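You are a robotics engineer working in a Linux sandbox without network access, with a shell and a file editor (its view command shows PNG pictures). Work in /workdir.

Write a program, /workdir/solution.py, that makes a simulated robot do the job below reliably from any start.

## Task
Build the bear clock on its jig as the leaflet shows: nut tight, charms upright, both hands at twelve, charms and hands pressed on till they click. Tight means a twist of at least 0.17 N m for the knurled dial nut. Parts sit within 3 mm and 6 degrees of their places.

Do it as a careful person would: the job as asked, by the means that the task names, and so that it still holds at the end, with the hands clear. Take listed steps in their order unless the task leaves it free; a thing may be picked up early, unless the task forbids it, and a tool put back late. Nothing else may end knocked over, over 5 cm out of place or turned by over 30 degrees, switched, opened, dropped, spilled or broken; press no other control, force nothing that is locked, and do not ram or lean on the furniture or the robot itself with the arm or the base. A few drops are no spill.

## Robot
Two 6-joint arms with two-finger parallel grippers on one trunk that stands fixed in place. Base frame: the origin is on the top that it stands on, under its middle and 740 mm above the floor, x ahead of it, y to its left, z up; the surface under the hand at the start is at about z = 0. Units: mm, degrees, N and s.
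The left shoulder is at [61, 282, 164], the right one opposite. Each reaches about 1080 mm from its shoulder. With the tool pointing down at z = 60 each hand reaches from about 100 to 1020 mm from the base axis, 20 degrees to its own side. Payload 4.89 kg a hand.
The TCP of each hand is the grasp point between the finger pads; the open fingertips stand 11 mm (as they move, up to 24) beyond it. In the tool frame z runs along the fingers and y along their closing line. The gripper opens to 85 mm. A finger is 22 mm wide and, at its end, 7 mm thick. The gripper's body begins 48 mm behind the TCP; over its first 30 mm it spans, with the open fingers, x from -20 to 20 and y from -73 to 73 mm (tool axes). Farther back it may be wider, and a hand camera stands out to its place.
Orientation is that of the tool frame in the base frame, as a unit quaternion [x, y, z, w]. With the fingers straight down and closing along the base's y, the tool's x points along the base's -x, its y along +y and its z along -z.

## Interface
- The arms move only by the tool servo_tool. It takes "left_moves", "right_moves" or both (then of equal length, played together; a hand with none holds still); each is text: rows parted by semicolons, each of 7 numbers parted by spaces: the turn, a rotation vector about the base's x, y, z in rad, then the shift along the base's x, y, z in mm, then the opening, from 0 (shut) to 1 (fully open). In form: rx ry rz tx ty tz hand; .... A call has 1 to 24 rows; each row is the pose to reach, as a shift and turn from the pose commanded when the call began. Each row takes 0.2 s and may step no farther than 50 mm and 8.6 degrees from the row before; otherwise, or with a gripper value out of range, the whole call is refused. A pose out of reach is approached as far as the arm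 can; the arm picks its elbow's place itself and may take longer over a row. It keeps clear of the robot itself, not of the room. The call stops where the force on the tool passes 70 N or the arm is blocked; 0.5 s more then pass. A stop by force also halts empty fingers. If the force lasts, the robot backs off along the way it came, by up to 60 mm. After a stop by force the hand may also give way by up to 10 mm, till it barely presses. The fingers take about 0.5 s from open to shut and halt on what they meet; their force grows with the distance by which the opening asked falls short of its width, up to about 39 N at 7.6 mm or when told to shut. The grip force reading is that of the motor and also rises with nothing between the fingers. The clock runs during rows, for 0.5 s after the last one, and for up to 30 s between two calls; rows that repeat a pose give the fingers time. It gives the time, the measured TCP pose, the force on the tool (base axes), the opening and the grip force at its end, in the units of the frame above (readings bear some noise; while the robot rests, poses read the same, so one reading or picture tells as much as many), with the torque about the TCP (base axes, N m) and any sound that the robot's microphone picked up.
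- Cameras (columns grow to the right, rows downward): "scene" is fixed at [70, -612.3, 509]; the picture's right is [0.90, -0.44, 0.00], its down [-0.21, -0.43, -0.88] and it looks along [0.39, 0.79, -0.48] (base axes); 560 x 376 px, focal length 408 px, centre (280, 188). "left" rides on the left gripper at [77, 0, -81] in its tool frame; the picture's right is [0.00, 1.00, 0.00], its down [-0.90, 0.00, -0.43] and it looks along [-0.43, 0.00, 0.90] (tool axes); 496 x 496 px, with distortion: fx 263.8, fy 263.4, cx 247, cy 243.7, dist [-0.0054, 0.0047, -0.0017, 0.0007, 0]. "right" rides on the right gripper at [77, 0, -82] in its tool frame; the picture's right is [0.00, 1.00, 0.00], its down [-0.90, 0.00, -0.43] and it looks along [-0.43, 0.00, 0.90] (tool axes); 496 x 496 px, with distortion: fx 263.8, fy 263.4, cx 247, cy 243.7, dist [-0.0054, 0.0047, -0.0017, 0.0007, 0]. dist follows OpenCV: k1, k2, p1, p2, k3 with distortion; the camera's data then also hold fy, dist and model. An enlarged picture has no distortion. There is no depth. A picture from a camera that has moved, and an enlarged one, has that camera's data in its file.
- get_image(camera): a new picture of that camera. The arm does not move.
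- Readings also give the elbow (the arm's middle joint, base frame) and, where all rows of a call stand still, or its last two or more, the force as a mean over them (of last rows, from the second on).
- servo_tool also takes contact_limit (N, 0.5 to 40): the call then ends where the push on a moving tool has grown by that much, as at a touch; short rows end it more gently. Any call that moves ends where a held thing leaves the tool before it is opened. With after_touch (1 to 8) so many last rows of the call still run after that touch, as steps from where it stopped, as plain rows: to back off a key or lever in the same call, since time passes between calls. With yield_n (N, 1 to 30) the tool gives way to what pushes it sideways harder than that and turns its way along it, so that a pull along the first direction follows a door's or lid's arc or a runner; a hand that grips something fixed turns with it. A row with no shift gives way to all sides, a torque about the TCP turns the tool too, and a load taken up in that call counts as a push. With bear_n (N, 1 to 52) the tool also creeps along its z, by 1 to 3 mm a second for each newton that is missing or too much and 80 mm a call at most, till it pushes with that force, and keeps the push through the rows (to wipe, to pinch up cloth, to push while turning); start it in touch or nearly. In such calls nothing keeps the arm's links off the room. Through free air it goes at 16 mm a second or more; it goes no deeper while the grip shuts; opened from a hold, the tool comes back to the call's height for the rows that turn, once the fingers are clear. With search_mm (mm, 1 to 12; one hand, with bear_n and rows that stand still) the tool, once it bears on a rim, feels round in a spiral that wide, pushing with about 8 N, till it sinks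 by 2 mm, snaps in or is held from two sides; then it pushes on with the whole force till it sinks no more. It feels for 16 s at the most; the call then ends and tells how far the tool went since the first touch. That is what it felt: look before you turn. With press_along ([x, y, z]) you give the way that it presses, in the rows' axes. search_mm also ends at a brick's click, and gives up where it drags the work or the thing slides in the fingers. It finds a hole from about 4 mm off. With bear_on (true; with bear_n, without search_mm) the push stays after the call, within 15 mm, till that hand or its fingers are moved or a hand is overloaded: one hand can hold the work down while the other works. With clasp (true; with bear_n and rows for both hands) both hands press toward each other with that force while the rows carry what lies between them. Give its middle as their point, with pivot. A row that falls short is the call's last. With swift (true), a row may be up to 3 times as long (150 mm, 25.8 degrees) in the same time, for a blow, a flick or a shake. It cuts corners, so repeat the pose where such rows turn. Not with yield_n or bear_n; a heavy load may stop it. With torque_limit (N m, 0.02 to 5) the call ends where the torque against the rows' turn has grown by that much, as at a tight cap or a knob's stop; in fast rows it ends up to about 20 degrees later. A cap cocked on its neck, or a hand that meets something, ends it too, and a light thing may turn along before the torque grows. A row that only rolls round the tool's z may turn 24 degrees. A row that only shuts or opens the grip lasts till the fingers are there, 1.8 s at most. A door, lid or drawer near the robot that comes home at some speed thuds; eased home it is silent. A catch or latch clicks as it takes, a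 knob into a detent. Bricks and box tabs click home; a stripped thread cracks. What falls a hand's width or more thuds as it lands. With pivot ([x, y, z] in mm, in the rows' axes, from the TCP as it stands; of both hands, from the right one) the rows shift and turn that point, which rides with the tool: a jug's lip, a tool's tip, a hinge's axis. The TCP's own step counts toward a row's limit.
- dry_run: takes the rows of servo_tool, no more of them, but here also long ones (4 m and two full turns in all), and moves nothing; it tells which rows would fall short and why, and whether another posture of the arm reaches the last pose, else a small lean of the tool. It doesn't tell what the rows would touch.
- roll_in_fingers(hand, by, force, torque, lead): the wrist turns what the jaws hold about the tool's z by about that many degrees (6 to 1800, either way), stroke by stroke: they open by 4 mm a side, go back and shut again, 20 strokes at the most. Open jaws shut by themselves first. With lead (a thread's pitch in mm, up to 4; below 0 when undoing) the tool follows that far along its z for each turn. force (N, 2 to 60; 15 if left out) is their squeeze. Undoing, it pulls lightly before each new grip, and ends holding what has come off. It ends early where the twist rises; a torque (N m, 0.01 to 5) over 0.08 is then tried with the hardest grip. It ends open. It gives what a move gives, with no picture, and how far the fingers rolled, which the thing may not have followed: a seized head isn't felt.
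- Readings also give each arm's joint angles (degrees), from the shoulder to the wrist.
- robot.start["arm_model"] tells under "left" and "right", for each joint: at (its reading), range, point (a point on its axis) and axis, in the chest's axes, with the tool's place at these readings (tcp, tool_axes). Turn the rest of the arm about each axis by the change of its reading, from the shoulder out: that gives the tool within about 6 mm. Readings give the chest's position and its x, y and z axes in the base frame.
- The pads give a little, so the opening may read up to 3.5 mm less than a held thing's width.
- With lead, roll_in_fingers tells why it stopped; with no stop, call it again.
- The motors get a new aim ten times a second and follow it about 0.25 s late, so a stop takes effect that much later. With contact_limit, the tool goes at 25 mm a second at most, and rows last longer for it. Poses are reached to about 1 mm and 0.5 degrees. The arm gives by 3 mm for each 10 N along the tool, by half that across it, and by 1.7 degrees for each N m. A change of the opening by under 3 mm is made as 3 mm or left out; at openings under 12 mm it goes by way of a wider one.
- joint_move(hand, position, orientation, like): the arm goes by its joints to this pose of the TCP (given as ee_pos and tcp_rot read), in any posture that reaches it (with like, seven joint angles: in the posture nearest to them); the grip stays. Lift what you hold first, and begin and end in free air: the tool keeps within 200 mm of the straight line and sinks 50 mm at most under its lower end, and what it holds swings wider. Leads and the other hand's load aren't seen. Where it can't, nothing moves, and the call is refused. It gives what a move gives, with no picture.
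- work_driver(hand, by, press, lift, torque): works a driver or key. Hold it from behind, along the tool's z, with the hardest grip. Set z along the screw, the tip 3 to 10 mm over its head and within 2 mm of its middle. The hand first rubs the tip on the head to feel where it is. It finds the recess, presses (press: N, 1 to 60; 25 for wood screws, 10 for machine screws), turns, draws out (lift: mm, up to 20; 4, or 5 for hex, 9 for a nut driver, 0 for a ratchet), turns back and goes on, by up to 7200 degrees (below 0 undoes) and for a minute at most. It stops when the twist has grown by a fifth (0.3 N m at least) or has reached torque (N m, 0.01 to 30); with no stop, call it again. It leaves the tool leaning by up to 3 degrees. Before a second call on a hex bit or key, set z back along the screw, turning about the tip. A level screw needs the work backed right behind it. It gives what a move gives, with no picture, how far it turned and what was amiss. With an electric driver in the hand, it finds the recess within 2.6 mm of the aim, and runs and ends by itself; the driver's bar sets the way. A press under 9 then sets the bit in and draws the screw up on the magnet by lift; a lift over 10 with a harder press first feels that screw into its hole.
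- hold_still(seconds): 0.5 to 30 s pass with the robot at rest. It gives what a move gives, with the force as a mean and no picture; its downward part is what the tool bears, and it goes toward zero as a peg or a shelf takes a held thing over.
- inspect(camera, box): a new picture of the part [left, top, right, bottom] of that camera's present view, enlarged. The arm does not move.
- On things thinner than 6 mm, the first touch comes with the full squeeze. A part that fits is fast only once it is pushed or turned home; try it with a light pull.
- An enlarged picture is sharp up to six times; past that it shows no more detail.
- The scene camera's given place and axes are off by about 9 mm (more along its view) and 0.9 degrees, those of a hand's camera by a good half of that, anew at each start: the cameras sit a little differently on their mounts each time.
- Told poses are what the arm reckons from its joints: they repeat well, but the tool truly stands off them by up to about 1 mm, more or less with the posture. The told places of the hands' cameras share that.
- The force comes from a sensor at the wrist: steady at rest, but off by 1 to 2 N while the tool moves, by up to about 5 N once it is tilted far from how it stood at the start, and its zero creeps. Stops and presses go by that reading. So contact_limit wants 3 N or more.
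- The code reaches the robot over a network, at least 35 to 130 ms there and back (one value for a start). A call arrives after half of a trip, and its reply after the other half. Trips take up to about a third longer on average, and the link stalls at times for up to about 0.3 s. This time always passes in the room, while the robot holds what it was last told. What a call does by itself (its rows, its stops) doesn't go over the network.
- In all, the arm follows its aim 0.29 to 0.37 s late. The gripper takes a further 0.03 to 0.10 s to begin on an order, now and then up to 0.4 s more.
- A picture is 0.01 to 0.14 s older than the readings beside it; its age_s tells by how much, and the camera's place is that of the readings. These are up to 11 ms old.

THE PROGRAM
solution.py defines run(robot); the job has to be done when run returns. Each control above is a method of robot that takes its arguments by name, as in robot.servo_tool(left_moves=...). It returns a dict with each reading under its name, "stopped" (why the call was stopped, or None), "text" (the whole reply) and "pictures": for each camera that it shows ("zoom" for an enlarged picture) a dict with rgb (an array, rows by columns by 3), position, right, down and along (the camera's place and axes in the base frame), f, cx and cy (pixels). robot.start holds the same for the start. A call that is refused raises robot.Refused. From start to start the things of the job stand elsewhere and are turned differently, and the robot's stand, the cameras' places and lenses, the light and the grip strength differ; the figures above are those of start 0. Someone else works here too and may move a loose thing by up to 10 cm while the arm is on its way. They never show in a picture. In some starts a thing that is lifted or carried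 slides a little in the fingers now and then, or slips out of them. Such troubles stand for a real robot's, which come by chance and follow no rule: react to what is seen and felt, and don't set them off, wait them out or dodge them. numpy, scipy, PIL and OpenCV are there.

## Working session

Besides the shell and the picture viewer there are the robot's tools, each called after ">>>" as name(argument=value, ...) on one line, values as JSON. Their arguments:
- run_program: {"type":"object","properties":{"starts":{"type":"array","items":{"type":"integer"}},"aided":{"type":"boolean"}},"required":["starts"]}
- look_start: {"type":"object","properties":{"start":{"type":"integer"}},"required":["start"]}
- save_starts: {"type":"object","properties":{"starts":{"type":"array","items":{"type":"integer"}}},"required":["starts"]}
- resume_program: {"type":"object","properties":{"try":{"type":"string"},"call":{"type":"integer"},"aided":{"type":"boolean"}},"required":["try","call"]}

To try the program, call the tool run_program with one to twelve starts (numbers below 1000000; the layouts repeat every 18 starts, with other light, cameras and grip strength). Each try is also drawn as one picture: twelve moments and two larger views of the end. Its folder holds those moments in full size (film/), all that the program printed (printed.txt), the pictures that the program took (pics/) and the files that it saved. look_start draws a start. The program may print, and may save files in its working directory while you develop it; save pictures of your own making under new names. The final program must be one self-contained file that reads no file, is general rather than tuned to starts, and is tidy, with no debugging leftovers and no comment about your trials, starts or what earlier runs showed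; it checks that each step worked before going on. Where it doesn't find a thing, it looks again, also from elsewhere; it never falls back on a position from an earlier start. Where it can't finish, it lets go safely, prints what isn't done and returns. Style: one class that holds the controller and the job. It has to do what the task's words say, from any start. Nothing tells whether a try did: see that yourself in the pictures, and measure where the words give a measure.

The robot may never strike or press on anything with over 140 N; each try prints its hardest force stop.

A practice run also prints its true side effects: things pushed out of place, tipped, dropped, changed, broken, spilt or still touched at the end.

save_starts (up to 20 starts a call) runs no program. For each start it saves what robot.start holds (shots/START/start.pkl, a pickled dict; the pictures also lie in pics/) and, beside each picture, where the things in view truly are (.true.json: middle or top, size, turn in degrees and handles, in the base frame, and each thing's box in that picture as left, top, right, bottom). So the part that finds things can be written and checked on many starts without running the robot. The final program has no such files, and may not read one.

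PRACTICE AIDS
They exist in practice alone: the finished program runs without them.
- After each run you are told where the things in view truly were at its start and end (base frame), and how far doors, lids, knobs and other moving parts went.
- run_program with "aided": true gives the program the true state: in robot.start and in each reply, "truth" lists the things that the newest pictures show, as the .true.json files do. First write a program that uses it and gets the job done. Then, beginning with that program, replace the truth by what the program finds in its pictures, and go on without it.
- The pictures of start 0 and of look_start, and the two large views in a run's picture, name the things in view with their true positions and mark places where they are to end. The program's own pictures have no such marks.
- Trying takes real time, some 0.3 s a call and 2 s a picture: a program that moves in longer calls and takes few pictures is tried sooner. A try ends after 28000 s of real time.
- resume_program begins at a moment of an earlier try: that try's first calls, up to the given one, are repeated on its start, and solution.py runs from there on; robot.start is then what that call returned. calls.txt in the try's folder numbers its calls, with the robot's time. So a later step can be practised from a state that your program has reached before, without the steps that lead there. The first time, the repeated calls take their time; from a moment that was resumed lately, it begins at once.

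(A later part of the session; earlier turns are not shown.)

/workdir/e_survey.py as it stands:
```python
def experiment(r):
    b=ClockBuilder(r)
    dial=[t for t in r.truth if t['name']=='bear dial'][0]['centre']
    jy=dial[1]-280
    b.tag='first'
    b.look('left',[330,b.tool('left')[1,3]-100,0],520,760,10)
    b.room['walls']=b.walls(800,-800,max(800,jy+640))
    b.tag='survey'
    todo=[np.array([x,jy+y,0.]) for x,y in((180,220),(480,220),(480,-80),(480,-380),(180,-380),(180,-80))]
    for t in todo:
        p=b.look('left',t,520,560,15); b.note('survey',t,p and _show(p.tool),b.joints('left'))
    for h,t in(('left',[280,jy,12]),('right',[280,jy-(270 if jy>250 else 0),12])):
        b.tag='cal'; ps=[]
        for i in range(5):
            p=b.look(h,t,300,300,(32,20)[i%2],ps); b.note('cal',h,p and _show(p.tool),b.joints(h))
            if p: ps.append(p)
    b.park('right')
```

```bash
cd /workdir && cat src/c_vision.py src/d_motion.py
```

```text
# ---------------------------------------------------------------------------- pictures

def camera_pose(shown):
    left, _, right = np.linalg.svd(np.array([shown["right"], shown["down"], shown["along"]], float).T)
    pose = shift(*shown["position"])
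    pose[:3, :3] = left @ right
    return pose


def project(picture, points, camera=None):
    camera = picture.camera if camera is None else camera
    seen = (np.asarray(points) - camera[:3, 3]) @ camera[:3, :3]
    return seen[..., :2] / np.maximum(seen[..., 2:], 1e-3) * picture.focal + picture.centre


def rays(picture, pixels):
    pixels = (np.asarray(pixels, float) - picture.centre) / picture.focal
    return unit(np.concatenate([pixels, np.ones_like(pixels[..., :1])], -1) @ picture.camera[:3, :3].T)


def on_plane(picture, pixels, height):
    lines, eye = rays(picture, pixels), picture.camera[:3, 3]
    return eye + lines * (height - eye[2]) / np.minimum(lines[..., 2:], -1e-3)


def log_colours(rgb, blur=0.8):
    """Per pixel: log of red over green, log of green over blue, and log of the brightness."""
    smooth = cv2.GaussianBlur(np.asarray(rgb, np.float32), (0, 0), blur) + 4
    red, green, blue = np.moveaxis(np.log(smooth), 2, 0)
    return np.dstack([red - green, green - blue, np.log(smooth.mean(2))])


def table_tint(images):
    """The commonest wooden hue in the images: the table, against which colours are judged."""
    hues = np.vstack([log_colours(rgb)[::8, ::8, :2].reshape(-1, 2) for rgb in images])
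    tint = np.array([0.25, 0.27])
    for radius in (0.2, 0.12, 0.08, 0.05, 0.05):
        near = np.linalg.norm(hues - tint, axis=1) < radius
        tint = hues[near].mean(0) if near.any() else tint
    return tint


def colours(rgb, tint):
    """Redness, yellowness and brightness, all zero on the bare table."""
    logs = log_colours(rgb) - np.r_[tint, 0].astype(np.float32)
    table = np.hypot(logs[..., 0], logs[..., 1]) < 0.08
    logs[..., 2] -= np.median(logs[..., 2][table]) if table.mean() > 0.03 else 4.8
    return logs


def ramp(values, zero, one):
    return np.clip((values - zero) / (one - zero), 0, 1)


def sample(image, pixels, outside=0):
    pixels = np.asarray(pixels, np.float32)
    return cv2.remap(image, pixels.reshape(len(pixels), -1, 2), None, cv2.INTER_LINEAR,
                     borderValue=(outside,) * 4).reshape(pixels.shape[:-1] + image.shape[2:])


def paint(mask, pixels, value=1):
    cv2.fillPoly(mask, [np.round(np.clip(pixels, -4000, 4000) * 8).astype(np.int32)], value, shift=3)


def robot_mask(picture):
    """1 where the picture may show the robot itself."""
    mask = np.zeros((PICTURE, PICTURE), np.uint8)
    pad, tip = picture.opening / 2, fingertip(picture.opening)
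    for side in (1, -1):
        corners = [(x, side * y, z) for x in (-11.5, 11.5) for y in (pad - 0.3, pad + 8) for z in (tip + 0.5, tip - 40)]
        paint(mask, cv2.convexHull(project(picture, apply(picture.tool, corners)).astype(np.float32))[:, 0])
    hand = gripper_spheres(picture.opening)[:-3]
    spheres = [np.c_[apply(picture.tool, hand[:, :3]), hand[:, 3]][hand[:, 3] > 5], STANDING]
    spheres += [np.c_[arm_at(name, joints)[1][0], LINKS[:, 5] + 3][:WRIST_ON] for name, joints in picture.joints.items()]
    for *centre, radius in np.vstack(spheres):
        line = np.array(centre) - picture.camera[:3, 3]
        if line @ picture.camera[:3, 2] > 1.2 * radius:
            across = unit(np.cross(line, picture.camera[:3, 0]))
            paint(mask, project(picture, centre + ring(1.04 * radius, 16) @ [across, unit(np.cross(line, across))]))
    return mask


# ---------------------------------------------------------------------------- finding large things

CELL = 4.0


def pale_wood(picture):
    return ramp(picture.colours[..., 1] - picture.colours[..., 0], 0.05, 0.12)


def dark_wood(picture):
    red, yellow, bright = np.moveaxis(picture.colours, 2, 0)
    return ramp(red + yellow, 0.1, 0.25) * ramp(yellow - red, 0.13, 0.08) * ramp(bright, -0.5, -0.2)


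def paper(picture):
    red, yellow, bright = np.moveaxis(picture.colours, 2, 0)
    return ramp(red, -0.07, -0.13) * ramp(red, -0.45, -0.35) * ramp(bright, 0.0, 0.2)


def match_plan(pictures, colour, plan, height, yaws, avoid=()):
    """Where a plan fits best on the pictures as seen from above: (agreement up to 1, pose)."""
    xs, ys = np.arange(-60, 860, CELL), np.arange(-1100, 1400, CELL)
    cells = np.stack([*np.meshgrid(xs, ys), np.full((len(ys), len(xs)), height)], 2)
    total, weight = np.zeros((2, len(ys), len(xs)), np.float32)
    for picture in pictures:
        pixels, free = project(picture, cells), 1 - picture.robot.astype(np.float32)
        total += sample(cv2.blur((2 * colour(picture) - 1).astype(np.float32) * free, (3, 3)), pixels)
        weight += sample(free, pixels)
    mosaic = total / np.maximum(weight, 1)
    allowed = np.ones(mosaic.shape, np.float32)
    for pose, radius in avoid:
        allowed[np.linalg.norm(cells[..., :2] - pose[:2, 3], axis=2) < radius] = 0
    half = int(np.linalg.norm(np.vstack([outline for outline, _ in plan]), axis=1).max() / CELL) + 1
    best = 0.0, np.eye(4)
    for yaw in yaws:
        template = np.zeros((2 * half + 1, 2 * half + 1), np.float32)
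        for outline, value in plan:
            paint(template, outline @ turn("z", yaw)[:2, :2].T / CELL + half, value)
        template /= 2 * np.where(template > 0, (template > 0).sum(), (template < 0).sum())
        _, score, _, (across, down) = cv2.minMaxLoc(cv2.filter2D(mosaic, -1, template, borderType=cv2.BORDER_CONSTANT) * allowed)
        if score > best[0]:
            best = score, planar(xs[across], ys[down], 0, yaw)
    return best


# ---------------------------------------------------------------------------- fitting poses

FLAT, FREE = [0, 1, 5], [0, 1, 2, 3, 4, 5]


def find_edges(picture, field, edges, pose, camera, reach):
    """Looks across each projected edge point for the nearest strong step in the field.

    In a field of one channel only a step from inside to outside counts. Returns the points in
    view, the pixel found for each, the edge's normal there, and whether there was a step.
    """
    pixels = project(picture, apply(pose, edges[:, :3]), camera)
    tangents = unit(project(picture, apply(pose, edges[:, :3] + 0.1 * edges[:, 3:]), camera) - pixels)
    normals = tangents[:, ::-1] * [-1, 1]
    steps = np.arange(-int(reach) - 3, int(reach) + 4.0)
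    lines = pixels[:, None] + steps[:, None] * normals[:, None]
    profile = sum(sample(field, lines + offset * tangents[:, None]) for offset in (-1.5, 0, 1.5)) / 3
    slope = profile[:, :-2] - profile[:, 2:]
    if field.ndim == 3:
        slope = np.linalg.norm(slope, axis=2) / np.clip(0.4 * profile.mean((1, 2)), 22, 50)[:, None]
    steps = steps[1:-1]
    peak = np.argmax((slope * np.exp(-0.5 * (steps / reach) ** 2))[:, 1:-1], 1) + 1
    before, at, after = (slope[np.arange(len(peak)), peak + k] for k in (-1, 0, 1))
    found = (at >= np.maximum(before, after)) & (at > 0.12)
    offsets = steps[peak] + found * 0.5 * (before - after) / np.minimum(before - 2 * at + after, -1e-6)
    free = sample(picture.robot, lines[:, [len(steps) // 2 - 2, len(steps) // 2 + 4]], 1).max(1) == 0
    return edges[free, :3], (pixels + normals * offsets[:, None])[free], normals[free], found[free]


def fit_pose(pictures, pose, evidence, reaches, free=FREE, calibrate=False, slack=None):
    """Moves a model till its edges lie on those in the pictures.

    evidence(picture, pose) gives the field to search and the model's edges; reaches are the search
    widths (mm), round by round; free names the freedoms, in the model's frame, and slack how far
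    they are expected to be off. With calibrate, the camera's error is fitted too. Of several
    pictures each may shift a little, as the arm does not quite stand where it reckons.
    Returns the pose, the share of the edge points that agree, and the camera's error.
    """
    change = np.zeros(12 + 2 * len(pictures))
    free = list(free) + list(range(6, 12)) * calibrate + list(range(12, len(change))) * (len(pictures) > 1)
    stiffness = np.r_[np.full(6, 1e3) if slack is None else slack, [10] * 3, [1] * 3, np.full(2 * len(pictures), 0.25)][free] ** -2.0

    def camera_of(index):
        return pictures[index].camera @ twist(change[6:12]) @ shift(*change[12 + 2 * index:14 + 2 * index])

    def misses(index, grain, points, pixels, normals):
        """How far points miss their edges, and how that changes with each freedom."""
        picture, model, camera = pictures[index], pose @ twist(change[:6]), camera_of(index)
        seen = apply(inverse(camera) @ model, points)
        flat = seen[:, :2] / seen[:, 2:]
        pull = np.c_[normals, -(normals * flat).sum(1)] * picture.focal / seen[:, 2:]
        push = pull @ camera[:3, :3].T @ model[:3, :3]
        slopes = np.zeros((len(points), len(change)))
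        slopes[:, :12] = np.c_[push, np.radians(np.cross(points, push)), -pull, -np.radians(np.cross(seen, pull))]
        slopes[:, 12 + 2 * index:14 + 2 * index] = -pull[:, :2]
        return np.c_[slopes[:, free], ((flat * picture.focal + picture.centre - pixels) * normals).sum(1)] / grain

    agreement = 0.0
    for reach in reaches:
        now, matches, count = pose @ twist(change[:6]), [], 0
        for index, picture in enumerate(pictures):
            scale = picture.focal / np.linalg.norm(now[:3, 3] - picture.camera[:3, 3])
            field, edges = evidence(picture, now)
            if len(edges):
                *match, found = find_edges(picture, field, edges, now, camera_of(index), max(2.0, reach * scale))
                matches.append((index, max(1.0, 0.3 * scale), *(part[found] for part in match)))
                count += len(found)
        if sum(len(match[2]) for match in matches) < 12:
            return pose, 0.0, np.eye(4)
        for softness in (2.0, 1.4, 1.0, 1.0, 1.0):
            table = np.vstack([misses(*match) for match in matches])
            slopes, miss = table[:, :-1], table[:, -1]
            weighted = slopes.T / (1 + (miss / (softness * max(0.5, reach / 2))) ** 2)
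            change[free] -= np.linalg.solve(weighted @ slopes + np.diag(stiffness), weighted @ miss + stiffness * change[free])
        agreement = (np.abs(miss) < 1.2).sum() / count
    return pose @ twist(change[:6]), agreement, twist(change[6:12])


def printed(edges):
    """Evidence for a model whose edges show as any change of colour."""
    return lambda picture, pose: (picture.smooth, edges)


def search(pictures, colour, plan, edges, height, yaws, avoid=(), free=FLAT, calibrate=False):
    """Tries the likeliest places of a large thing against its edges: (merit up to 2, pose)."""
    avoid, best = list(avoid), (0.0, np.eye(4))
    for _ in range(3):
        score, pose = match_plan(pictures, colour, plan, height, yaws, avoid)
        avoid.append((pose, 120))
        pose = shift(z=height * (free == FREE)) @ pose
        pose, agreement, _ = fit_pose(pictures, pose, printed(edges), [14, 9, 6, 4, 3, 2], free, calibrate)
        if agreement > 0.35 and score + agreement > best[0]:
            best = score + agreement, pose
        if best[0] > 1.25:
            break
    return best


# ---------------------------------------------------------------------------- finding small parts

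def membership(picture, kind):
    """How far each pixel has the colour of a kind of part, or, for "other", of anything but wood."""
    red, yellow, bright = np.moveaxis(picture.colours, 2, 0)
    brown = ramp(red - 0.5 * yellow, 0.06, 0.15) * ramp(bright, -1.7, -1.2)
    shaded_brass = ramp(yellow - 1.2 * np.abs(red), 0.25, 0.4)
    shaded_pink = ramp(red - 2 * yellow, 0.35, 0.6) * ramp(red, 0.9, 0.7) * ramp(red, 0.1, 0.2)
    red, yellow = np.exp(red + 0.2) - 1, 1 - np.exp(-yellow - 0.25)
    brass = np.maximum(ramp(yellow - 0.9 * red, 0.22, 0.32), shaded_brass)
    grey = ramp(np.hypot(red, yellow), 0.19, 0.09)
    return {"bear": lambda: brown * ramp(yellow - 0.15 * red, 0.0, 0.04),
            "heart": lambda: np.maximum(ramp(red, 0.08, 0.2) * ramp(-yellow - 0.1 * red, -0.04, 0.04), shaded_pink),
            "star": lambda: ramp(-red, 0.0, 0.1) * ramp(-yellow, 0.0, 0.12),
            "nut": lambda: brass,
            "minute hand": lambda: ramp(red, 0.3, 0.55) * ramp(np.abs(yellow / np.maximum(red, 0.1)), 0.2, 0.1),
            "hour hand": lambda: grey * ramp(bright, 0.35, 0.15),
            "movement": lambda: np.maximum(grey, brass),
            "other": lambda: np.max([brown, brass, grey, ramp(-red, 0.0, 0.1)], 0)}[kind]().astype(np.float32)


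def blobs(picture, kind, depth):
    """Outlines (pixels) of the patches of a kind's colour, for things about depth mm from the camera."""
    grain = picture.focal / depth
    soft = cv2.GaussianBlur(membership(picture, kind) * (1 - picture.robot), (0, 0), 0.6 * grain)
    brush = cv2.getStructuringElement(cv2.MORPH_ELLIPSE, (2 * int(1.2 * grain + 0.5) + 1,) * 2)
    mask = cv2.morphologyEx((soft > 0.5).astype(np.uint8), cv2.MORPH_CLOSE, brush)
    outlines = []
    for outline in cv2.findContours(mask, cv2.RETR_EXTERNAL, cv2.CHAIN_APPROX_NONE)[0]:
        left, top, width, height = cv2.boundingRect(outline)
        if 2.2 * mask[top:top + height, left:left + width].sum() > cv2.contourArea(outline) > 60 * grain ** 2:
            outlines.append(outline[:, 0].astype(np.float32))
    return outlines


def silhouette(picture, layers, pose):
    mask = np.zeros((PICTURE, PICTURE), np.uint8)
    for outline, *heights in layers:
        bottom, top = (project(picture, apply(pose, lifted(outline, z))) for z in heights)
        for face in [bottom, top, *np.stack([bottom, top, np.roll(top, 1, 0), np.roll(bottom, 1, 0)], 1)]:
            paint(mask, face, 255)
    return mask


def contour_edges(picture, shape, pose):
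    """The edge points of a shape that form its contour in the picture, each with the outside on its left."""
    pixels = project(picture, apply(pose, shape.edges[:, :3]))
    normals = unit(project(picture, apply(pose, shape.edges[:, :3] + 0.1 * shape.edges[:, 3:])) - pixels)[:, ::-1] * [-1, 1]
    behind, ahead = sample(silhouette(picture, shape.layers, pose), pixels[:, None] + np.array([[-1.6], [1.6]]) * normals[:, None]).T / 255
    return np.c_[shape.edges[:, :3], shape.edges[:, 3:] * np.sign(behind - ahead)[:, None]][np.abs(behind - ahead) > 0.6]


def fit_part(pictures, kind, pose, slack, axes=np.eye(4), by_colour=False):
    """Fits a part to the edges in the pictures; returns its pose and a merit up to 1.

    slack tells how far it may be off, along and about the axes. by_colour first draws a rough pose
    on to the patch of the part's colour, and counts the colour in the merit.
    """
    model, centring = KINDS[kind], shift(*KINDS[kind].middle)
    centring[:3, :3] = pose[:3, :3].T @ axes[:3, :3]
    back = inverse(centring)

    def centred(edges):
        return np.c_[apply(back, edges[:, :3]), edges[:, 3:] @ centring[:3, :3]]
< truncated lines 292-329 >
...].T).max(0))
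    directions, model = np.vstack(directions), KINDS[kind]
    turns = attitudes(model.period)
    missing = np.concatenate(reaches) - (model.corners - model.middle).dot(np.einsum("nij,ki->njk", turns, directions)).max(0)
    offsets = missing @ np.linalg.pinv(directions, 0.05).T
    poses = np.tile(np.eye(4), (len(turns), 1, 1))
    poses[:, :3, :3], poses[:, :3, 3] = turns, near + offsets - turns @ model.middle
    return poses, np.abs(missing - offsets @ directions.T).mean(1)


class ClockBuilder:
    """Controls the two arms and builds the clock."""

    def __init__(self, robot):
        self.robot = robot
        self.state = robot.start
        self.at_rest, self.heard = True, ""
        self.random = np.random.default_rng(0)
        self.opening = {hand: FULL_OPENING for hand in SIDE}
        self.load = {hand: NO_LOAD for hand in SIDE}
        self.mount, self.lens, self.mount_error, self.overviews, self.tint = {}, {}, {}, {}, {}
        for hand in SIDE:
            shown = robot.start["pictures"][hand]
            self.mount[hand] = inverse(self.tool(hand)) @ camera_pose(shown)
            self.lens[hand] = shown["f"], np.array([shown["cx"], shown["cy"]])
            self.mount_error[hand] = np.eye(4)
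            self.overviews[hand] = [shown["rgb"]]
        self.calibrated = set()
        self.room = {"table": [solid(np.eye(4), 3000, 3000, -100, 0)], "mast": MAST,
                     "clutter": [solid(np.eye(4), 3000, 3000, 0, 28)], "unexplored": unexplored(-3000, 3000),
                     "walls": walls(800, self.tool("right")[1, 3] - 300, self.tool("left")[1, 3] + 300)}
        self.main = self.active = "left"
        self.jig = self.rack = self.dial = self.block = None
        self.hints = {kind: [] for kind in KINDS}
        self.bench, self.mounted, self.failed_grips = [], [], []
        self.done = []

    # ------------------------------------------------------------------------ readings

    def command(self, name, **arguments):
        reply = getattr(self.robot, name)(**arguments)
        if "left_ee_pos" in reply:
            self.state, self.at_rest = reply, name == "hold_still"
        self.heard += str(reply.get("heard") or "") + " "
        return reply

    def tool(self, hand):
        pose = shift(*self.state[hand + "_ee_pos"])
        pose[:3, :3] = Rotation.from_quat(self.state[hand + "_tcp_rot"]).as_matrix()
        return pose

    def joints(self, hand):
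        read = np.delete(np.array(self.state[hand + "_joint angles"], float), 2)
        solved = joints_for(hand, self.tool(hand))[0]
        return solved if np.abs(solved - read).max() < 5 else read

    def width(self, hand):
        return self.state[hand + "_gripper_width"]

    # ------------------------------------------------------------------------ keeping clear

    def obstacles(self, ignore=()):
        """The solids of the room, except the groups named in ignore."""
        return [body for name, group in self.room.items() if name not in ignore for body in group]

    def spheres(self, hand, joints, opening, load):
        tools, links = arm_at(hand, joints)
        local = np.vstack([gripper_spheres(opening), load])
        carried = local[:, :3] @ tools[:, :3, :3].transpose(0, 2, 1) + tools[:, None, :3, 3]
        return np.concatenate([links, carried], 1), np.r_[LINKS[:, 5], local[:, 3]]

    def clearance(self, hand, joints, bodies, opening=None, load=None, other=PARKED):
        """For each row of joint angles, how far the arm stays from the bodies, itself and the other arm."""
        joints = np.reshape(joints, (-1, 6))
        result = np.full(len(joints), -np.inf)
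        out = (UPPER_ARM * np.sin(np.radians(joints[:, 1])) + FOREARM * np.sin(np.radians(joints[:, 1:3].sum(1)))
               + WRIST * np.cos(np.radians(joints[:, 1:3].sum(1) - joints[:, 3])))
        valid = ((joints >= JOINT_LOW) & (joints <= JOINT_HIGH)).all(1) & (out > 60)
        if not valid.any():
            return result
        centres, radii = self.spheres(hand, joints[valid], self.width(hand) if opening is None else opening,
                                      self.load[hand] if load is None else load)
        gaps = [(distance_to(body, centres[:, WRIST_ON:]) - radii[WRIST_ON:]).min(1) for body in PEDESTALS]
        for body in bodies:
            near = distance_to(body, centres[:, len(LINKS) - 1]) < (np.inf if body.half[2] > 20 or len(self.load[hand]) > 30 else 260)
            gaps.append(np.full(len(centres), np.inf))
            gaps[-1][near] = (distance_to(body, centres[near]) - radii).min(1, initial=np.inf)
        link = np.r_[LINKS[:, 6], np.full(len(radii) - len(LINKS), 4)]
        inner, outer = link <= 1, (link >= 2) & (radii > 7)
        pairs = np.linalg.norm(centres[:, inner, None] - centres[:, None, outer], axis=3) - radii[inner, None] - radii[outer]
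        gaps.append(pairs[:, link[outer] - link[inner, None] >= 2].min(1) - SELF_MARGIN)
        others, other_radii = self.spheres(OTHER[hand], other, self.width(OTHER[hand]), self.load[OTHER[hand]])
        mine, theirs = radii > 7, other_radii > 7
        pairs = np.linalg.norm(centres[:, mine, None] - others[0, theirs], axis=3)
        gaps.append((pairs - radii[mine, None] - other_radii[theirs]).min((1, 2)) - SELF_MARGIN)
        result[valid] = np.min(gaps, 0)
        return result

    def route(self, hand, goal, ignore=()):
        """Postures from the present one to the goal, with clear joint-space lines between them."""
        start, bodies, other = self.joints(hand), self.obstacles(ignore), self.joints(OTHER[hand])
        ends = self.clearance(hand, [start, goal], bodies, other=other)
        known = {}

        def clear(a, b):
            key = a.tobytes() + b.tobytes()
            if key not in known:
                postures = np.linspace(a, b, 2 * steps_between(hand, a, b, 36, 8) + 1)
                need = np.full(len(postures), 12.0)
                for end, gap in zip((start, goal), ends):
                    need = np.minimum(need, gap - 1 + np.abs(postures - end).max(1) / 2)
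                known[key] = (self.clearance(hand, postures, bodies, other=other) >= need).all()
            return known[key]

        def displaced(posture, offset):
            return joints_for(hand, shift(*offset) @ arm_at(hand, posture)[0][0])[0]

        def detours():
            yield []
            for height in (30, 60, 100, 160, 240):
                over_start, over_goal = displaced(start, (0, 0, height)), displaced(goal, (0, 0, height))
                yield from ([over_goal], [over_start], [over_start, over_goal])
            for attempt in range(400):
                shares = self.random.uniform([0, 0.2, 0.75], [0.25, 0.8, 1])[self.random.random(3) < 0.7]
                yield [displaced(start + (goal - start) * share, self.random.normal([0, 0, 50], 40 + attempt / 3))
                       for share in shares]

        for stops in detours():
            path = [start, *stops, goal]
            if (self.clearance(hand, stops, bodies, other=other) > 0).all() and all(map(clear, path, path[1:])):
                return path
        return None

    # ------------------------------------------------------------------------ moving

    def follow(self, hand, poses, **options):
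        """Sends tool poses as rows. Returns why the arm stopped early, or None."""
        for first in range(0, len(poses), ROWS):
            now = self.tool(hand)
            rows = [[*rotation_between(now, pose), *(pose - now)[:3, 3], self.opening[hand] / FULL_OPENING]
                    for pose in poses[first:first + ROWS]]
            text = ";".join(" ".join("%.5f" % number for number in row) for row in rows)
            reply = self.command("servo_tool", **{hand + "_moves": text}, **options)
            if reply["stopped"]:
                return reply["stopped"]
            if apart(self.tool(hand), poses[first:first + ROWS][-1])[0] > 15:
                return "fell short"
        return None

    def slide(self, hand, goal, step=30.0, rest=0, **options):
        """Moves the tool along a straight line."""
        now = self.tool(hand)
        distance, angle = apart(now, goal)
        count = int(max(distance / step, angle / 6)) + 1
        poses = [between(now, goal, (row + 1) / count) for row in range(count)]
        return self.follow(hand, poses + [goal] * rest, **options)

    def settle(self, hand, goal, tolerance=0.35):
        """Corrects the tool's pose till it is at the goal."""
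        for _ in range(4):
            distance, angle = apart(self.tool(hand), goal)
            if distance < tolerance and angle < 0.4:
                break
            self.slide(hand, goal, rest=1)

    def set_opening(self, hand, opening):
        self.opening[hand] = min(opening, FULL_OPENING)
        self.follow(hand, [self.tool(hand)] * 2)

    def move_joints(self, hand, goal, ignore=(), pace=1.0):
        """Takes a clear way to a posture and tells whether the arm got there."""
        path = self.route(hand, goal, ignore)
        if path is None:
            self.note("no route", hand, goal)  #dev
            return False
        poses = []
        for a, b in zip(path, path[1:]):
            leg = list(arm_at(hand, np.linspace(a, b, steps_between(hand, a, b, 44 * pace, 7.6 * pace) + 1)[1:])[0])
            poses += leg + leg[-1:]
        stopped = self.follow(hand, poses)
        distance, angle = apart(self.tool(hand), poses[-1])
        if stopped or distance > 4 or angle > 2: self.note("MOVE FAILED", hand, stopped, distance, angle, self.state["text"][-400:])  #dev
        return not stopped and distance < 4 and angle < 2

    def park(self, hand):
        if np.abs(self.joints(hand) - PARKED).max() > 3 and not self.move_joints(hand, PARKED):
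            self.retreat(hand)
            if not self.move_joints(hand, PARKED):
                raise RuntimeError("the %s arm finds no way out of the work area" % hand)

    def travel(self, hand, goal, ignore=(), pace=1.0):
        """Takes the tool to a pose, with the other arm parked, and tells whether it got there."""
        self.park(OTHER[hand])
        self.active = hand
        return self.move_joints(hand, joints_for(hand, goal)[0], ignore, pace)

    def retreat(self, hand, distance=60.0, ignore=()):
        """Backs the tool off, straight up or along its own axis, whichever keeps it clearer."""
        now, bodies = self.tool(hand), self.obstacles(ignore)
        goals = [shift(z=distance) @ now, now @ shift(z=-distance), shift(z=distance / 2) @ now, now @ shift(z=-distance / 2)]
        gaps = self.clearance(hand, joints_for(hand, goals), bodies)
        self.slide(hand, goals[np.argmax(np.minimum(gaps, 5))], step=20)

    # ------------------------------------------------------------------------ looking

    def photograph(self, hand, target, span):
        """A picture from the hand's camera, enlarged to a span (mm) round the target."""
        if not self.at_rest:
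            self.command("hold_still", seconds=0.5)
        focal, centre = self.lens[hand]
        seen = apply(inverse(self.tool(hand) @ self.mount[hand] @ self.mount_error[hand]), target)
        half = int(np.clip(span / 2 / seen[2] * focal, 42, PICTURE / 2))
        left, top = np.clip(seen[:2] / seen[2] * focal + centre, half, PICTURE - half).astype(int) - half
        box = [int(left), int(top), int(left + 2 * half), int(top + 2 * half)]
        shown = self.command("inspect", camera=hand, box=box)["pictures"]["zoom"]
        picture = Record(hand=hand, rgb=np.asarray(shown["rgb"]), told=camera_pose(shown), focal=shown["f"],
                         centre=np.array([shown["cx"], shown["cy"]]) - 0.5, tool=self.tool(hand), opening=self.width(hand),
                         joints={name: self.joints(name) for name in SIDE}, fields={})
        if hand not in self.tint or span > 500:
            self.overviews[hand].append(picture.rgb)
            self.tint[hand] = table_tint(self.overviews[hand])
        picture.camera = picture.told @ self.mount_error[hand]
        self.keep(picture, target)  #dev
        picture.colours = colours(picture.rgb, self.tint[hand])
        picture.smooth = cv2.GaussianBlur(picture.rgb.astype(np.float32), (0, 0), 0.8)
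        picture.robot = robot_mask(picture)
        return picture

    def viewpoints(self, hand, target, distance, span, slant, unlike=()):
        """Clear tool poses that see the target, the best first.

        The line of sight is wanted at the slant from the vertical, and away from the lines of
        the pictures in unlike.
        """
        mount = self.mount[hand] @ self.mount_error[hand]
        above_fingers = min(18.0, np.degrees(span / 2 / distance))
        sight = (mount @ turn("x", above_fingers))[:3, 2]
        level = np.degrees(np.arctan2(-sight[0], sight[2]))
        poses, costs = [], []
        for yaw, lean, stretch in product(range(-180, 180, 20), (-45, -32, -20, -8, 8, 20, 32, 45), (1.0, 1.3, 1.7)):
            pose = turn("z", yaw) @ turn("y", level - lean) @ DOWN
            line = pose[:3, :3] @ sight
            poses.append(shift(*(target - distance * stretch * line - pose[:3, :3] @ mount[:3, 3])) @ pose)
            angles = [np.degrees(np.arccos(min(1, line @ unit(target - other.camera[:3, 3])))) for other in unlike]
            costs.append(abs(abs(lean) - slant) / 15 + 5 * (stretch - 1) + max(0, 35 - min(angles, default=35)) / 5)
        joints = joints_for(hand, poses)
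        effort = np.abs(joints - self.joints(hand)).max(1) / 100 + np.abs(joints[:, 5]) / 200
        bodies = self.obstacles()
        tall = self.obstacles(("unexplored", "clutter", "movement")) + PEDESTALS
        for index in np.argsort(costs + effort)[:np.isfinite(effort).sum()]:
            if self.clearance(hand, joints[index], bodies)[0] < 12:
                continue
            ray = np.linspace(apply(poses[index], mount[:3, 3]), target + [0, 0, 15], 30)[:-2]
            links = np.vstack([arm_at(hand, joints[index])[1][0, :WRIST_ON], arm_at(OTHER[hand], PARKED)[1][0, :WRIST_ON]])
            if (np.linalg.norm(ray[:, None] - links, axis=2).min() > 75
                    and all(distance_to(body, ray).min() > 5 for body in tall)):
                yield poses[index]

    def look(self, hand, target, distance, span, slant=25, unlike=()):
        """Moves the hand to see the target and returns a picture, or None where it cannot."""
        target = np.array(target, float)
        for _, pose in zip(range(3), self.viewpoints(hand, target, distance, span, slant, unlike)):
            if self.travel(hand, pose):
                return self.photograph(hand, target, span)
        return None

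    def look_round(self, hand, target, distance, span, slants):
        """Pictures of the target from several sides."""
        pictures = []
        for slant in slants:
            pictures += filter(None, [self.look(hand, target, distance, span, slant, pictures)])
        return pictures
```

```bash
cd /workdir && sed -n 285,336p src/c_vision.py; cat src/e_survey.py src/f_parts.py
```

```text
    """
    model, centring = KINDS[kind], shift(*KINDS[kind].middle)
    centring[:3, :3] = pose[:3, :3].T @ axes[:3, :3]
    back = inverse(centring)

    def centred(edges):
        return np.c_[apply(back, edges[:, :3]), edges[:, 3:] @ centring[:3, :3]]

    def coloured(picture, now):
        if kind not in picture.fields:
            picture.fields[kind] = cv2.GaussianBlur(membership(picture, kind), (0, 0), 1.2)
        return picture.fields[kind], centred(contour_edges(picture, model, now @ back))

    def sharp(picture, now):
        facing = apply(inverse(now @ back), picture.camera[:3, 3])[2] > model.middle[2]
        edges = [contour_edges(picture, shape, now @ back) for shape in [model] + model.details * int(facing)]
        return picture.smooth, centred(np.vstack(edges + [model.front if facing else model.back]))

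    now = pose @ centring
    if by_colour:
        now = fit_pose(pictures, now, coloured, (4, 2.5, 1.5), slack=np.divide(slack, [1, 1, 1, 20, 20, 1]))[0]
    now, merit, _ = fit_pose(pictures, now, sharp, (3.0, 2.0, 1.5, 0.9, 0.6, 0.4)[by_colour:], slack=slack)
    if by_colour:
        shown = np.concatenate([picture.fields[kind][silhouette(picture, model.layers, now @ back) > 0] for picture in pictures])
        merit *= ramp(shown.sum() / max(1, len(shown)), 0.1, 0.45)
    return now @ back, merit


def attitudes(period):
    """Rotations that cover all ways in which a part can lie."""
    leans = [(0, 1), (15, 6), (31, 12), (46, 16), (68, 16), (90, 20), (115, 14), (140, 10), (165, 4), (180, 1)]
    return Rotation.from_euler("ZXZ", [(bearing, lean, yaw - bearing) for lean, count in leans[:6 if period == 1 else None]
                                       for bearing in np.arange(count) * 360 / count for yaw in range(0, period, 12)], degrees=True).as_matrix()


def guess_poses(views, kind, near):
    """Poses of a part with how badly its hull then misses the patches (mm); views are (picture, outline)."""
    directions, reaches = [], []
    for picture, outline in views:
        eye = picture.camera[:3, 3]
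        sight = unit(near - eye)
        across = unit(np.cross(sight, picture.camera[:3, 0]))
        lines = rays(picture, outline)
        directions.append(ring(1, 24) @ [across, np.cross(sight, across)])
        reaches.append(((eye + lines * ((near - eye) @ sight) / (lines @ sight)[:, None] - near) @ directions[-1].T).max(0))
    directions, model = np.vstack(directions), KINDS[kind]
    turns = attitudes(model.period)
    missing = np.concatenate(reaches) - (model.corners - model.middle).dot(np.einsum("nij,ki->njk", turns, directions)).max(0)
    offsets = missing @ np.linalg.pinv(directions, 0.05).T
    poses = np.tile(np.eye(4), (len(turns), 1, 1))
    poses[:, :3, :3], poses[:, :3, 3] = turns, near + offsets - turns @ model.middle
    return poses, np.abs(missing - offsets @ directions.T).mean(1)

    # ------------------------------------------------------------------------ the survey

    def find_jig(self):
        """Looks along the bench till the jig is seen; the arm on its side becomes the main one."""
        pictures = []
        middle = self.tool("left")[1, 3] - 140
        for slant, across in product((10, 28), (0, -300, 300, -600, -900)):
            hand = "left" if middle + across > -100 else "right"
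            pictures += self.look_round(hand, [330, middle + across, 0], 520, 760, [slant])
            merit, pose = max((search(group, pale_wood, JIG_PLAN, JIG_EDGES, BOARD_TOP, range(0, 90, 3), calibrate=True)
                               for group in (pictures[-1:], pictures)[:len(pictures)]), key=lambda found: found[0], default=(0, None))
            self.note("jig", merit)  #dev
            if merit > 0.8 and hand != ("left" if pose[1, 3] > 0 else "right"):
                hand = OTHER[hand]
                pictures += self.look_round(hand, pose[:3, 3], 520, 760, [slant])
            if merit > 0.8:
                self.room["jig"] = jig_solids(pose)
                pose, close = self.calibrate(hand, pose, JIG_EDGES)
                if pose is not None:
                    turned = [pose @ turn("z", 90 * quarter) for quarter in range(4)]
                    self.jig = max(turned, key=lambda p: fit_pose(close, p, printed(FULL_WALL_EDGES), [1], FLAT, slack=[0.05] * 6)[1])
                    self.main, self.room["jig"] = hand, jig_solids(self.jig)
                    return
        raise RuntimeError("the jig is nowhere to be seen")

    def calibrate(self, hand, pose, edges):
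        """Finds how a hand's camera sits, from several views of one board.

        Returns the board's pose, or None if the views do not agree, and the pictures.
        """
        pictures = self.look_round(hand, pose[:3, 3] + [0, 0, BOARD_TOP], 300, 300, (32, 20, 32, 20, 32))
        pose, agreement, error = fit_pose(pictures, pose, printed(edges), [12, 12, 8, 5, 3, 2, 1, 1], FLAT, True)
        self.note("calibrated", hand, agreement, _show(pose), error[:3, 3])  #dev
        if agreement < 0.28 or len(pictures) < 3:
            return None, pictures
        self.calibrated.add(hand)
        self.mount_error[hand] = self.mount_error[hand] @ error
        for picture in pictures:
            picture.camera = picture.told @ self.mount_error[hand]
        return pose, pictures

    def overview(self, slant):
        """Pictures that cover the bench round the jig."""
        side, middle = SIDE[self.main], self.jig[1, 3]
        return [picture for x, y in ((180, 220), (490, 220), (490, -80), (490, -380), (180, -380), (180, -80))
                for picture in self.look_round(self.main, [x, middle + side * y, 0], 520, 560, [slant])]

    def find_dial(self, pictures):
        """The pose of the loose dial's face, or None."""
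        found = [search(pictures, pale_wood, DIAL_PLAN, DIAL_EDGES, height, range(0, 360, 6), free=FREE) for height in (69, 40, 9)]
        merit, pose = max(found, key=lambda one: one[0])
        self.note("dial", [round(m, 2) for m, _ in found], _show(pose))  #dev
        return pose if merit > 1.0 else None

    def find_block(self, pictures):
        merit, pose = search(pictures, dark_wood, BLOCK_PLAN, BLOCK_EDGES, 60, range(0, 90, 5), [(self.jig, 130)])
        self.note("block", merit, _show(pose))  #dev
        if merit > 0.95:
            self.block, self.room["block"] = pose, [solid(pose, 50, 50, 0, 60)]

    def survey(self):
        """Finds the jig and maps what stands round it."""
        self.find_jig()
        side, (x, y) = SIDE[self.main], self.jig[:2, 3]
        self.room["walls"] = walls(x + 495, y - 640, y + 640)
        pictures = self.overview(22)
        score, leaflet = match_plan(pictures, paper, LEAFLET_PLAN, 0, range(-130, -49, 2))
        self.note("leaflet", score, _show(leaflet))  #dev
        self.dial = self.find_dial(pictures)
        if self.dial is None:
            pictures += self.overview(8)
            self.dial = self.find_dial(pictures)
        if self.dial is None:
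            raise RuntimeError("the dial is nowhere to be seen")
        self.room["dial"] = dial_solids(self.dial)
        self.room["block"] = [column(shift(*self.dial[:2, 3]), 75, 0, self.dial[2, 3] - 9)]
        self.find_block(pictures)
        merit, rack = search(pictures, pale_wood, RACK_PLAN, RACK_EDGES, RACK_TOP, range(0, 180, 3),
                             [(self.jig, 150), (self.dial, 130), (shift(x, y - side * 900), 350)])
        self.note("rack", merit, _show(rack))  #dev
        if merit > 0.75:
            self.rack, self.room["rack"] = rack, [solid(rack, 112, 84, 0, RACK_TOP)]
        if score > 0.45:
            right, left = sorted((y - side * 650, y + side * 520))
            self.room["leaflet"] = leaflet_solids(leaflet)
            self.room["unexplored"] = unexplored(-3000, right) + unexplored(left, 3000)
        self.bench = pictures
        self.gather_hints(pictures)
        for pose, edges in ((self.jig, JIG_EDGES), (self.rack, RACK_EDGES)):
            if len(self.calibrated) < 2 and pose is not None and np.linalg.norm(pose[:3, 3] - SHOULDER[OTHER[self.main]]) < 1050:
                self.calibrate(OTHER[self.main], pose, edges)

    # ------------------------------------------------------------------------ finding parts

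    def landing(self, picture, pixel):
        """Where a part seen at the pixel would lie, or None if the line of sight meets no place for one."""
        line = on_plane(picture, pixel, np.arange(min(280, picture.camera[2, 3]), -3, -2)[:, None])
        first = {name: min(np.argmax(np.r_[distance_to(body, line) < 0, True]) for body in group)
                 for name, group in self.room.items() if name not in ("clutter", "unexplored", "movement") and group}
        support = min(first, key=first.get)
        place = line[max(0, first[support] - 6)]
        taken = [(self.dial @ offset)[:3, 3] for _, offset in self.mounted]
        if support == "dial":
            taken += list(apply(self.dial, lifted(EARS * 1.05, 10)))
        if (support in ("leaflet", "mast", "walls") or place[0] < -30 or any(np.linalg.norm((place - spot)[:2]) < 19 for spot in taken)
                or any(distance_to(body, place) < 0 for body in PEDESTALS + self.room["unexplored"][::3] * ("leaflet" in self.room))):
            return None
        return place

    def sightings(self, picture, kind):
        """The patches in a picture that may be parts of the kind, each with its place."""
        found, model = [], KINDS[kind]
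        depth = np.linalg.norm(on_plane(picture, [PICTURE / 2] * 2, 10) - picture.camera[:3, 3])
        for outline in blobs(picture, kind, depth):
            middle, sides, _ = cv2.minAreaRect(outline)
            place = self.landing(picture, middle)
            if place is not None:
                sight = place - picture.camera[:3, 3]
                scale = sight @ picture.camera[:3, 2] / picture.focal
                area = cv2.contourArea(outline) * scale ** 2 * (unit(sight) @ picture.camera[:3, 2])
                if model.length[0] < max(sides) * scale < model.length[1] and model.area[0] < area < model.area[1]:
                    found.append(Record(place=place, outline=outline))
        return found

    def gather_hints(self, pictures):
        """Notes where parts seem to lie."""
        for picture, kind in product(pictures, self.hints):
            for seen in self.sightings(picture, kind):
                known = [hint for hint in self.hints[kind] if np.linalg.norm((hint.place - seen.place)[:2]) < 25]
                if known:
                    known[0].votes += 1
                else:
                    self.hints[kind].append(Record(place=seen.place, votes=1))
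        self.room["movement"] = [column(shift(*hint.place[:2]), 52, 0, 56) for hint in self.hints.get("movement", ())]

    def forget(self, kind, place):
        self.hints[kind] = [hint for hint in self.hints[kind] if np.linalg.norm((hint.place - place)[:2]) > 25]

    def floating(self, kind, pose):
        """How far a part in this pose is above its support. A peg may stick in a hole of a board."""
        bodies = self.obstacles(("clutter", "unexplored", "movement", "walls", "mast"))
        whole, body = (min(distance_to(body, apply(pose, points)).min() for body in bodies)
                       for points in (KINDS[kind].hull, KINDS[kind].corners))
        return body - 0.35 if whole < -4 and tilt_of(pose) < 12 and pose[2, 3] > 4 else whole

    def unrest(self, kind, pose):
        return max(0.0, abs(self.floating(kind, pose)) - 1.5)

    def recognise(self, kind, pictures, views, near):
        """The pose of the part whose patches the views show, and a merit up to 1."""
        poses, misses = guess_poses(views, kind, near)
        likely = np.argsort(misses + 0.15 * (1 - poses[:, 2, 2]))[:120]
        likely = likely[np.argsort([misses[index] + 0.06 * self.unrest(kind, poses[index]) for index in likely])]
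        upright = np.argsort(misses + 100 * (poses[:, 2, 2] < 0.99))[:4 if KINDS[kind].period > 1 else 1]
        tried, best = [], (None, 0.0)
        for guess in poses[np.r_[upright, likely]]:
            if len(tried) < 16 and best[1] < 0.75 and all(apart(guess, other)[1] > 20 for other in tried):
                pose, merit = fit_part(pictures, kind, guess, (50, 50, 50, 8, 8, 40), by_colour=True)
                merit -= 0.03 * self.unrest(kind, pose) + 0.1 * (tilt_of(pose) > 110)
                tried.append(guess)
                best = max(best, (pose, merit), key=lambda found: found[1])
        self.tried = len(tried)  #dev
        if best[1] > 0.3 and tilt_of(best[0]) < 6:
            level = fit_part(pictures, kind, planar(*best[0][:3, 3], yaw_of(best[0])), (3, 3, 3, 0.01, 0.01, 5))
            return level if level[1] > best[1] - 0.08 else best
        return best

    def examine(self, hand, kind, place):
        """Looks closely at a place from up to three sides. Returns the part there, or None, and the number of looks."""
        pictures, views = [], []
        for slant in (32, 32, 20):
            picture = self.look(hand, place, 160 + KINDS[kind].length[1], 90 + KINDS[kind].length[1], slant, pictures)
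            if picture is None:
                break
            pictures.append(picture)
            seen = sorted(self.sightings(picture, kind), key=lambda patch: np.linalg.norm(patch.place - place))
            if seen and np.linalg.norm(seen[0].place - place) < (25 if views else 50):
                views.append((picture, seen[0].outline))
                place = seen[0].place
            if len(pictures) > 1:
                pose, merit = self.recognise(kind, pictures, views, place) if views else (None, 0.0)
                self.note("examined", kind, place, len(views), merit, pose is not None and (_show(pose), round(self.floating(kind, pose), 1)))  #dev
                if merit > (0.6 if len(pictures) == 2 else 0.45):
                    if KINDS[kind].period == 1 and tilt_of(pose) > 90:
                        pose = pose @ turn("x", 180) @ shift(z=-2 * KINDS[kind].middle[2])
                    gap = self.floating(kind, pose)
                    return Record(kind=kind, pose=shift(z=-gap * (gap < 2.5)) @ pose, pictures=pictures), len(pictures)
                if merit < 0.2:
                    break
        if pictures:
            self.gather_hints([self.photograph(hand, place, 480)])
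        return None, len(pictures)

    def awkwardness(self, hand, place):
        """A cost for working at a place with a hand: close to its base, far out, or after a change of arms."""
        distance = np.linalg.norm((place - SHOULDER[hand])[:2])
        return 5 * ramp(distance, 270, 170) + 4 * ramp(distance, 850, 920) + 1.5 * (hand != self.active)

    def locate(self, kind):
        """Finds a loose part of the kind, searching the bench again when the hints run out."""
        for slant in (None, 34, 12, 45):
            if slant:
                self.gather_hints(self.overview(slant))
            tried = [np.full(3, np.inf)]
            while True:
                hints = [hint for hint in self.hints[kind] if np.linalg.norm(tried - hint.place, axis=1).min() > 20]
                if not hints:
                    break
                hint = max(hints, key=lambda hint: 25 * hint.votes - np.linalg.norm(hint.place - self.jig[:3, 3]))
                place = hint.place
                tried.append(place)
                self.forget(kind, place)
                for hand in sorted(self.calibrated, key=lambda hand: self.awkwardness(hand, place)):
                    part, looks = self.examine(hand, kind, place)
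                    if part:
                        self.forget(kind, part.pose[:3, 3])
                        part.relayed = hint.votes >= RELAYED
                        return part
                    if looks > 1:
                        break
        raise RuntimeError("no loose %s is to be seen" % kind)
```

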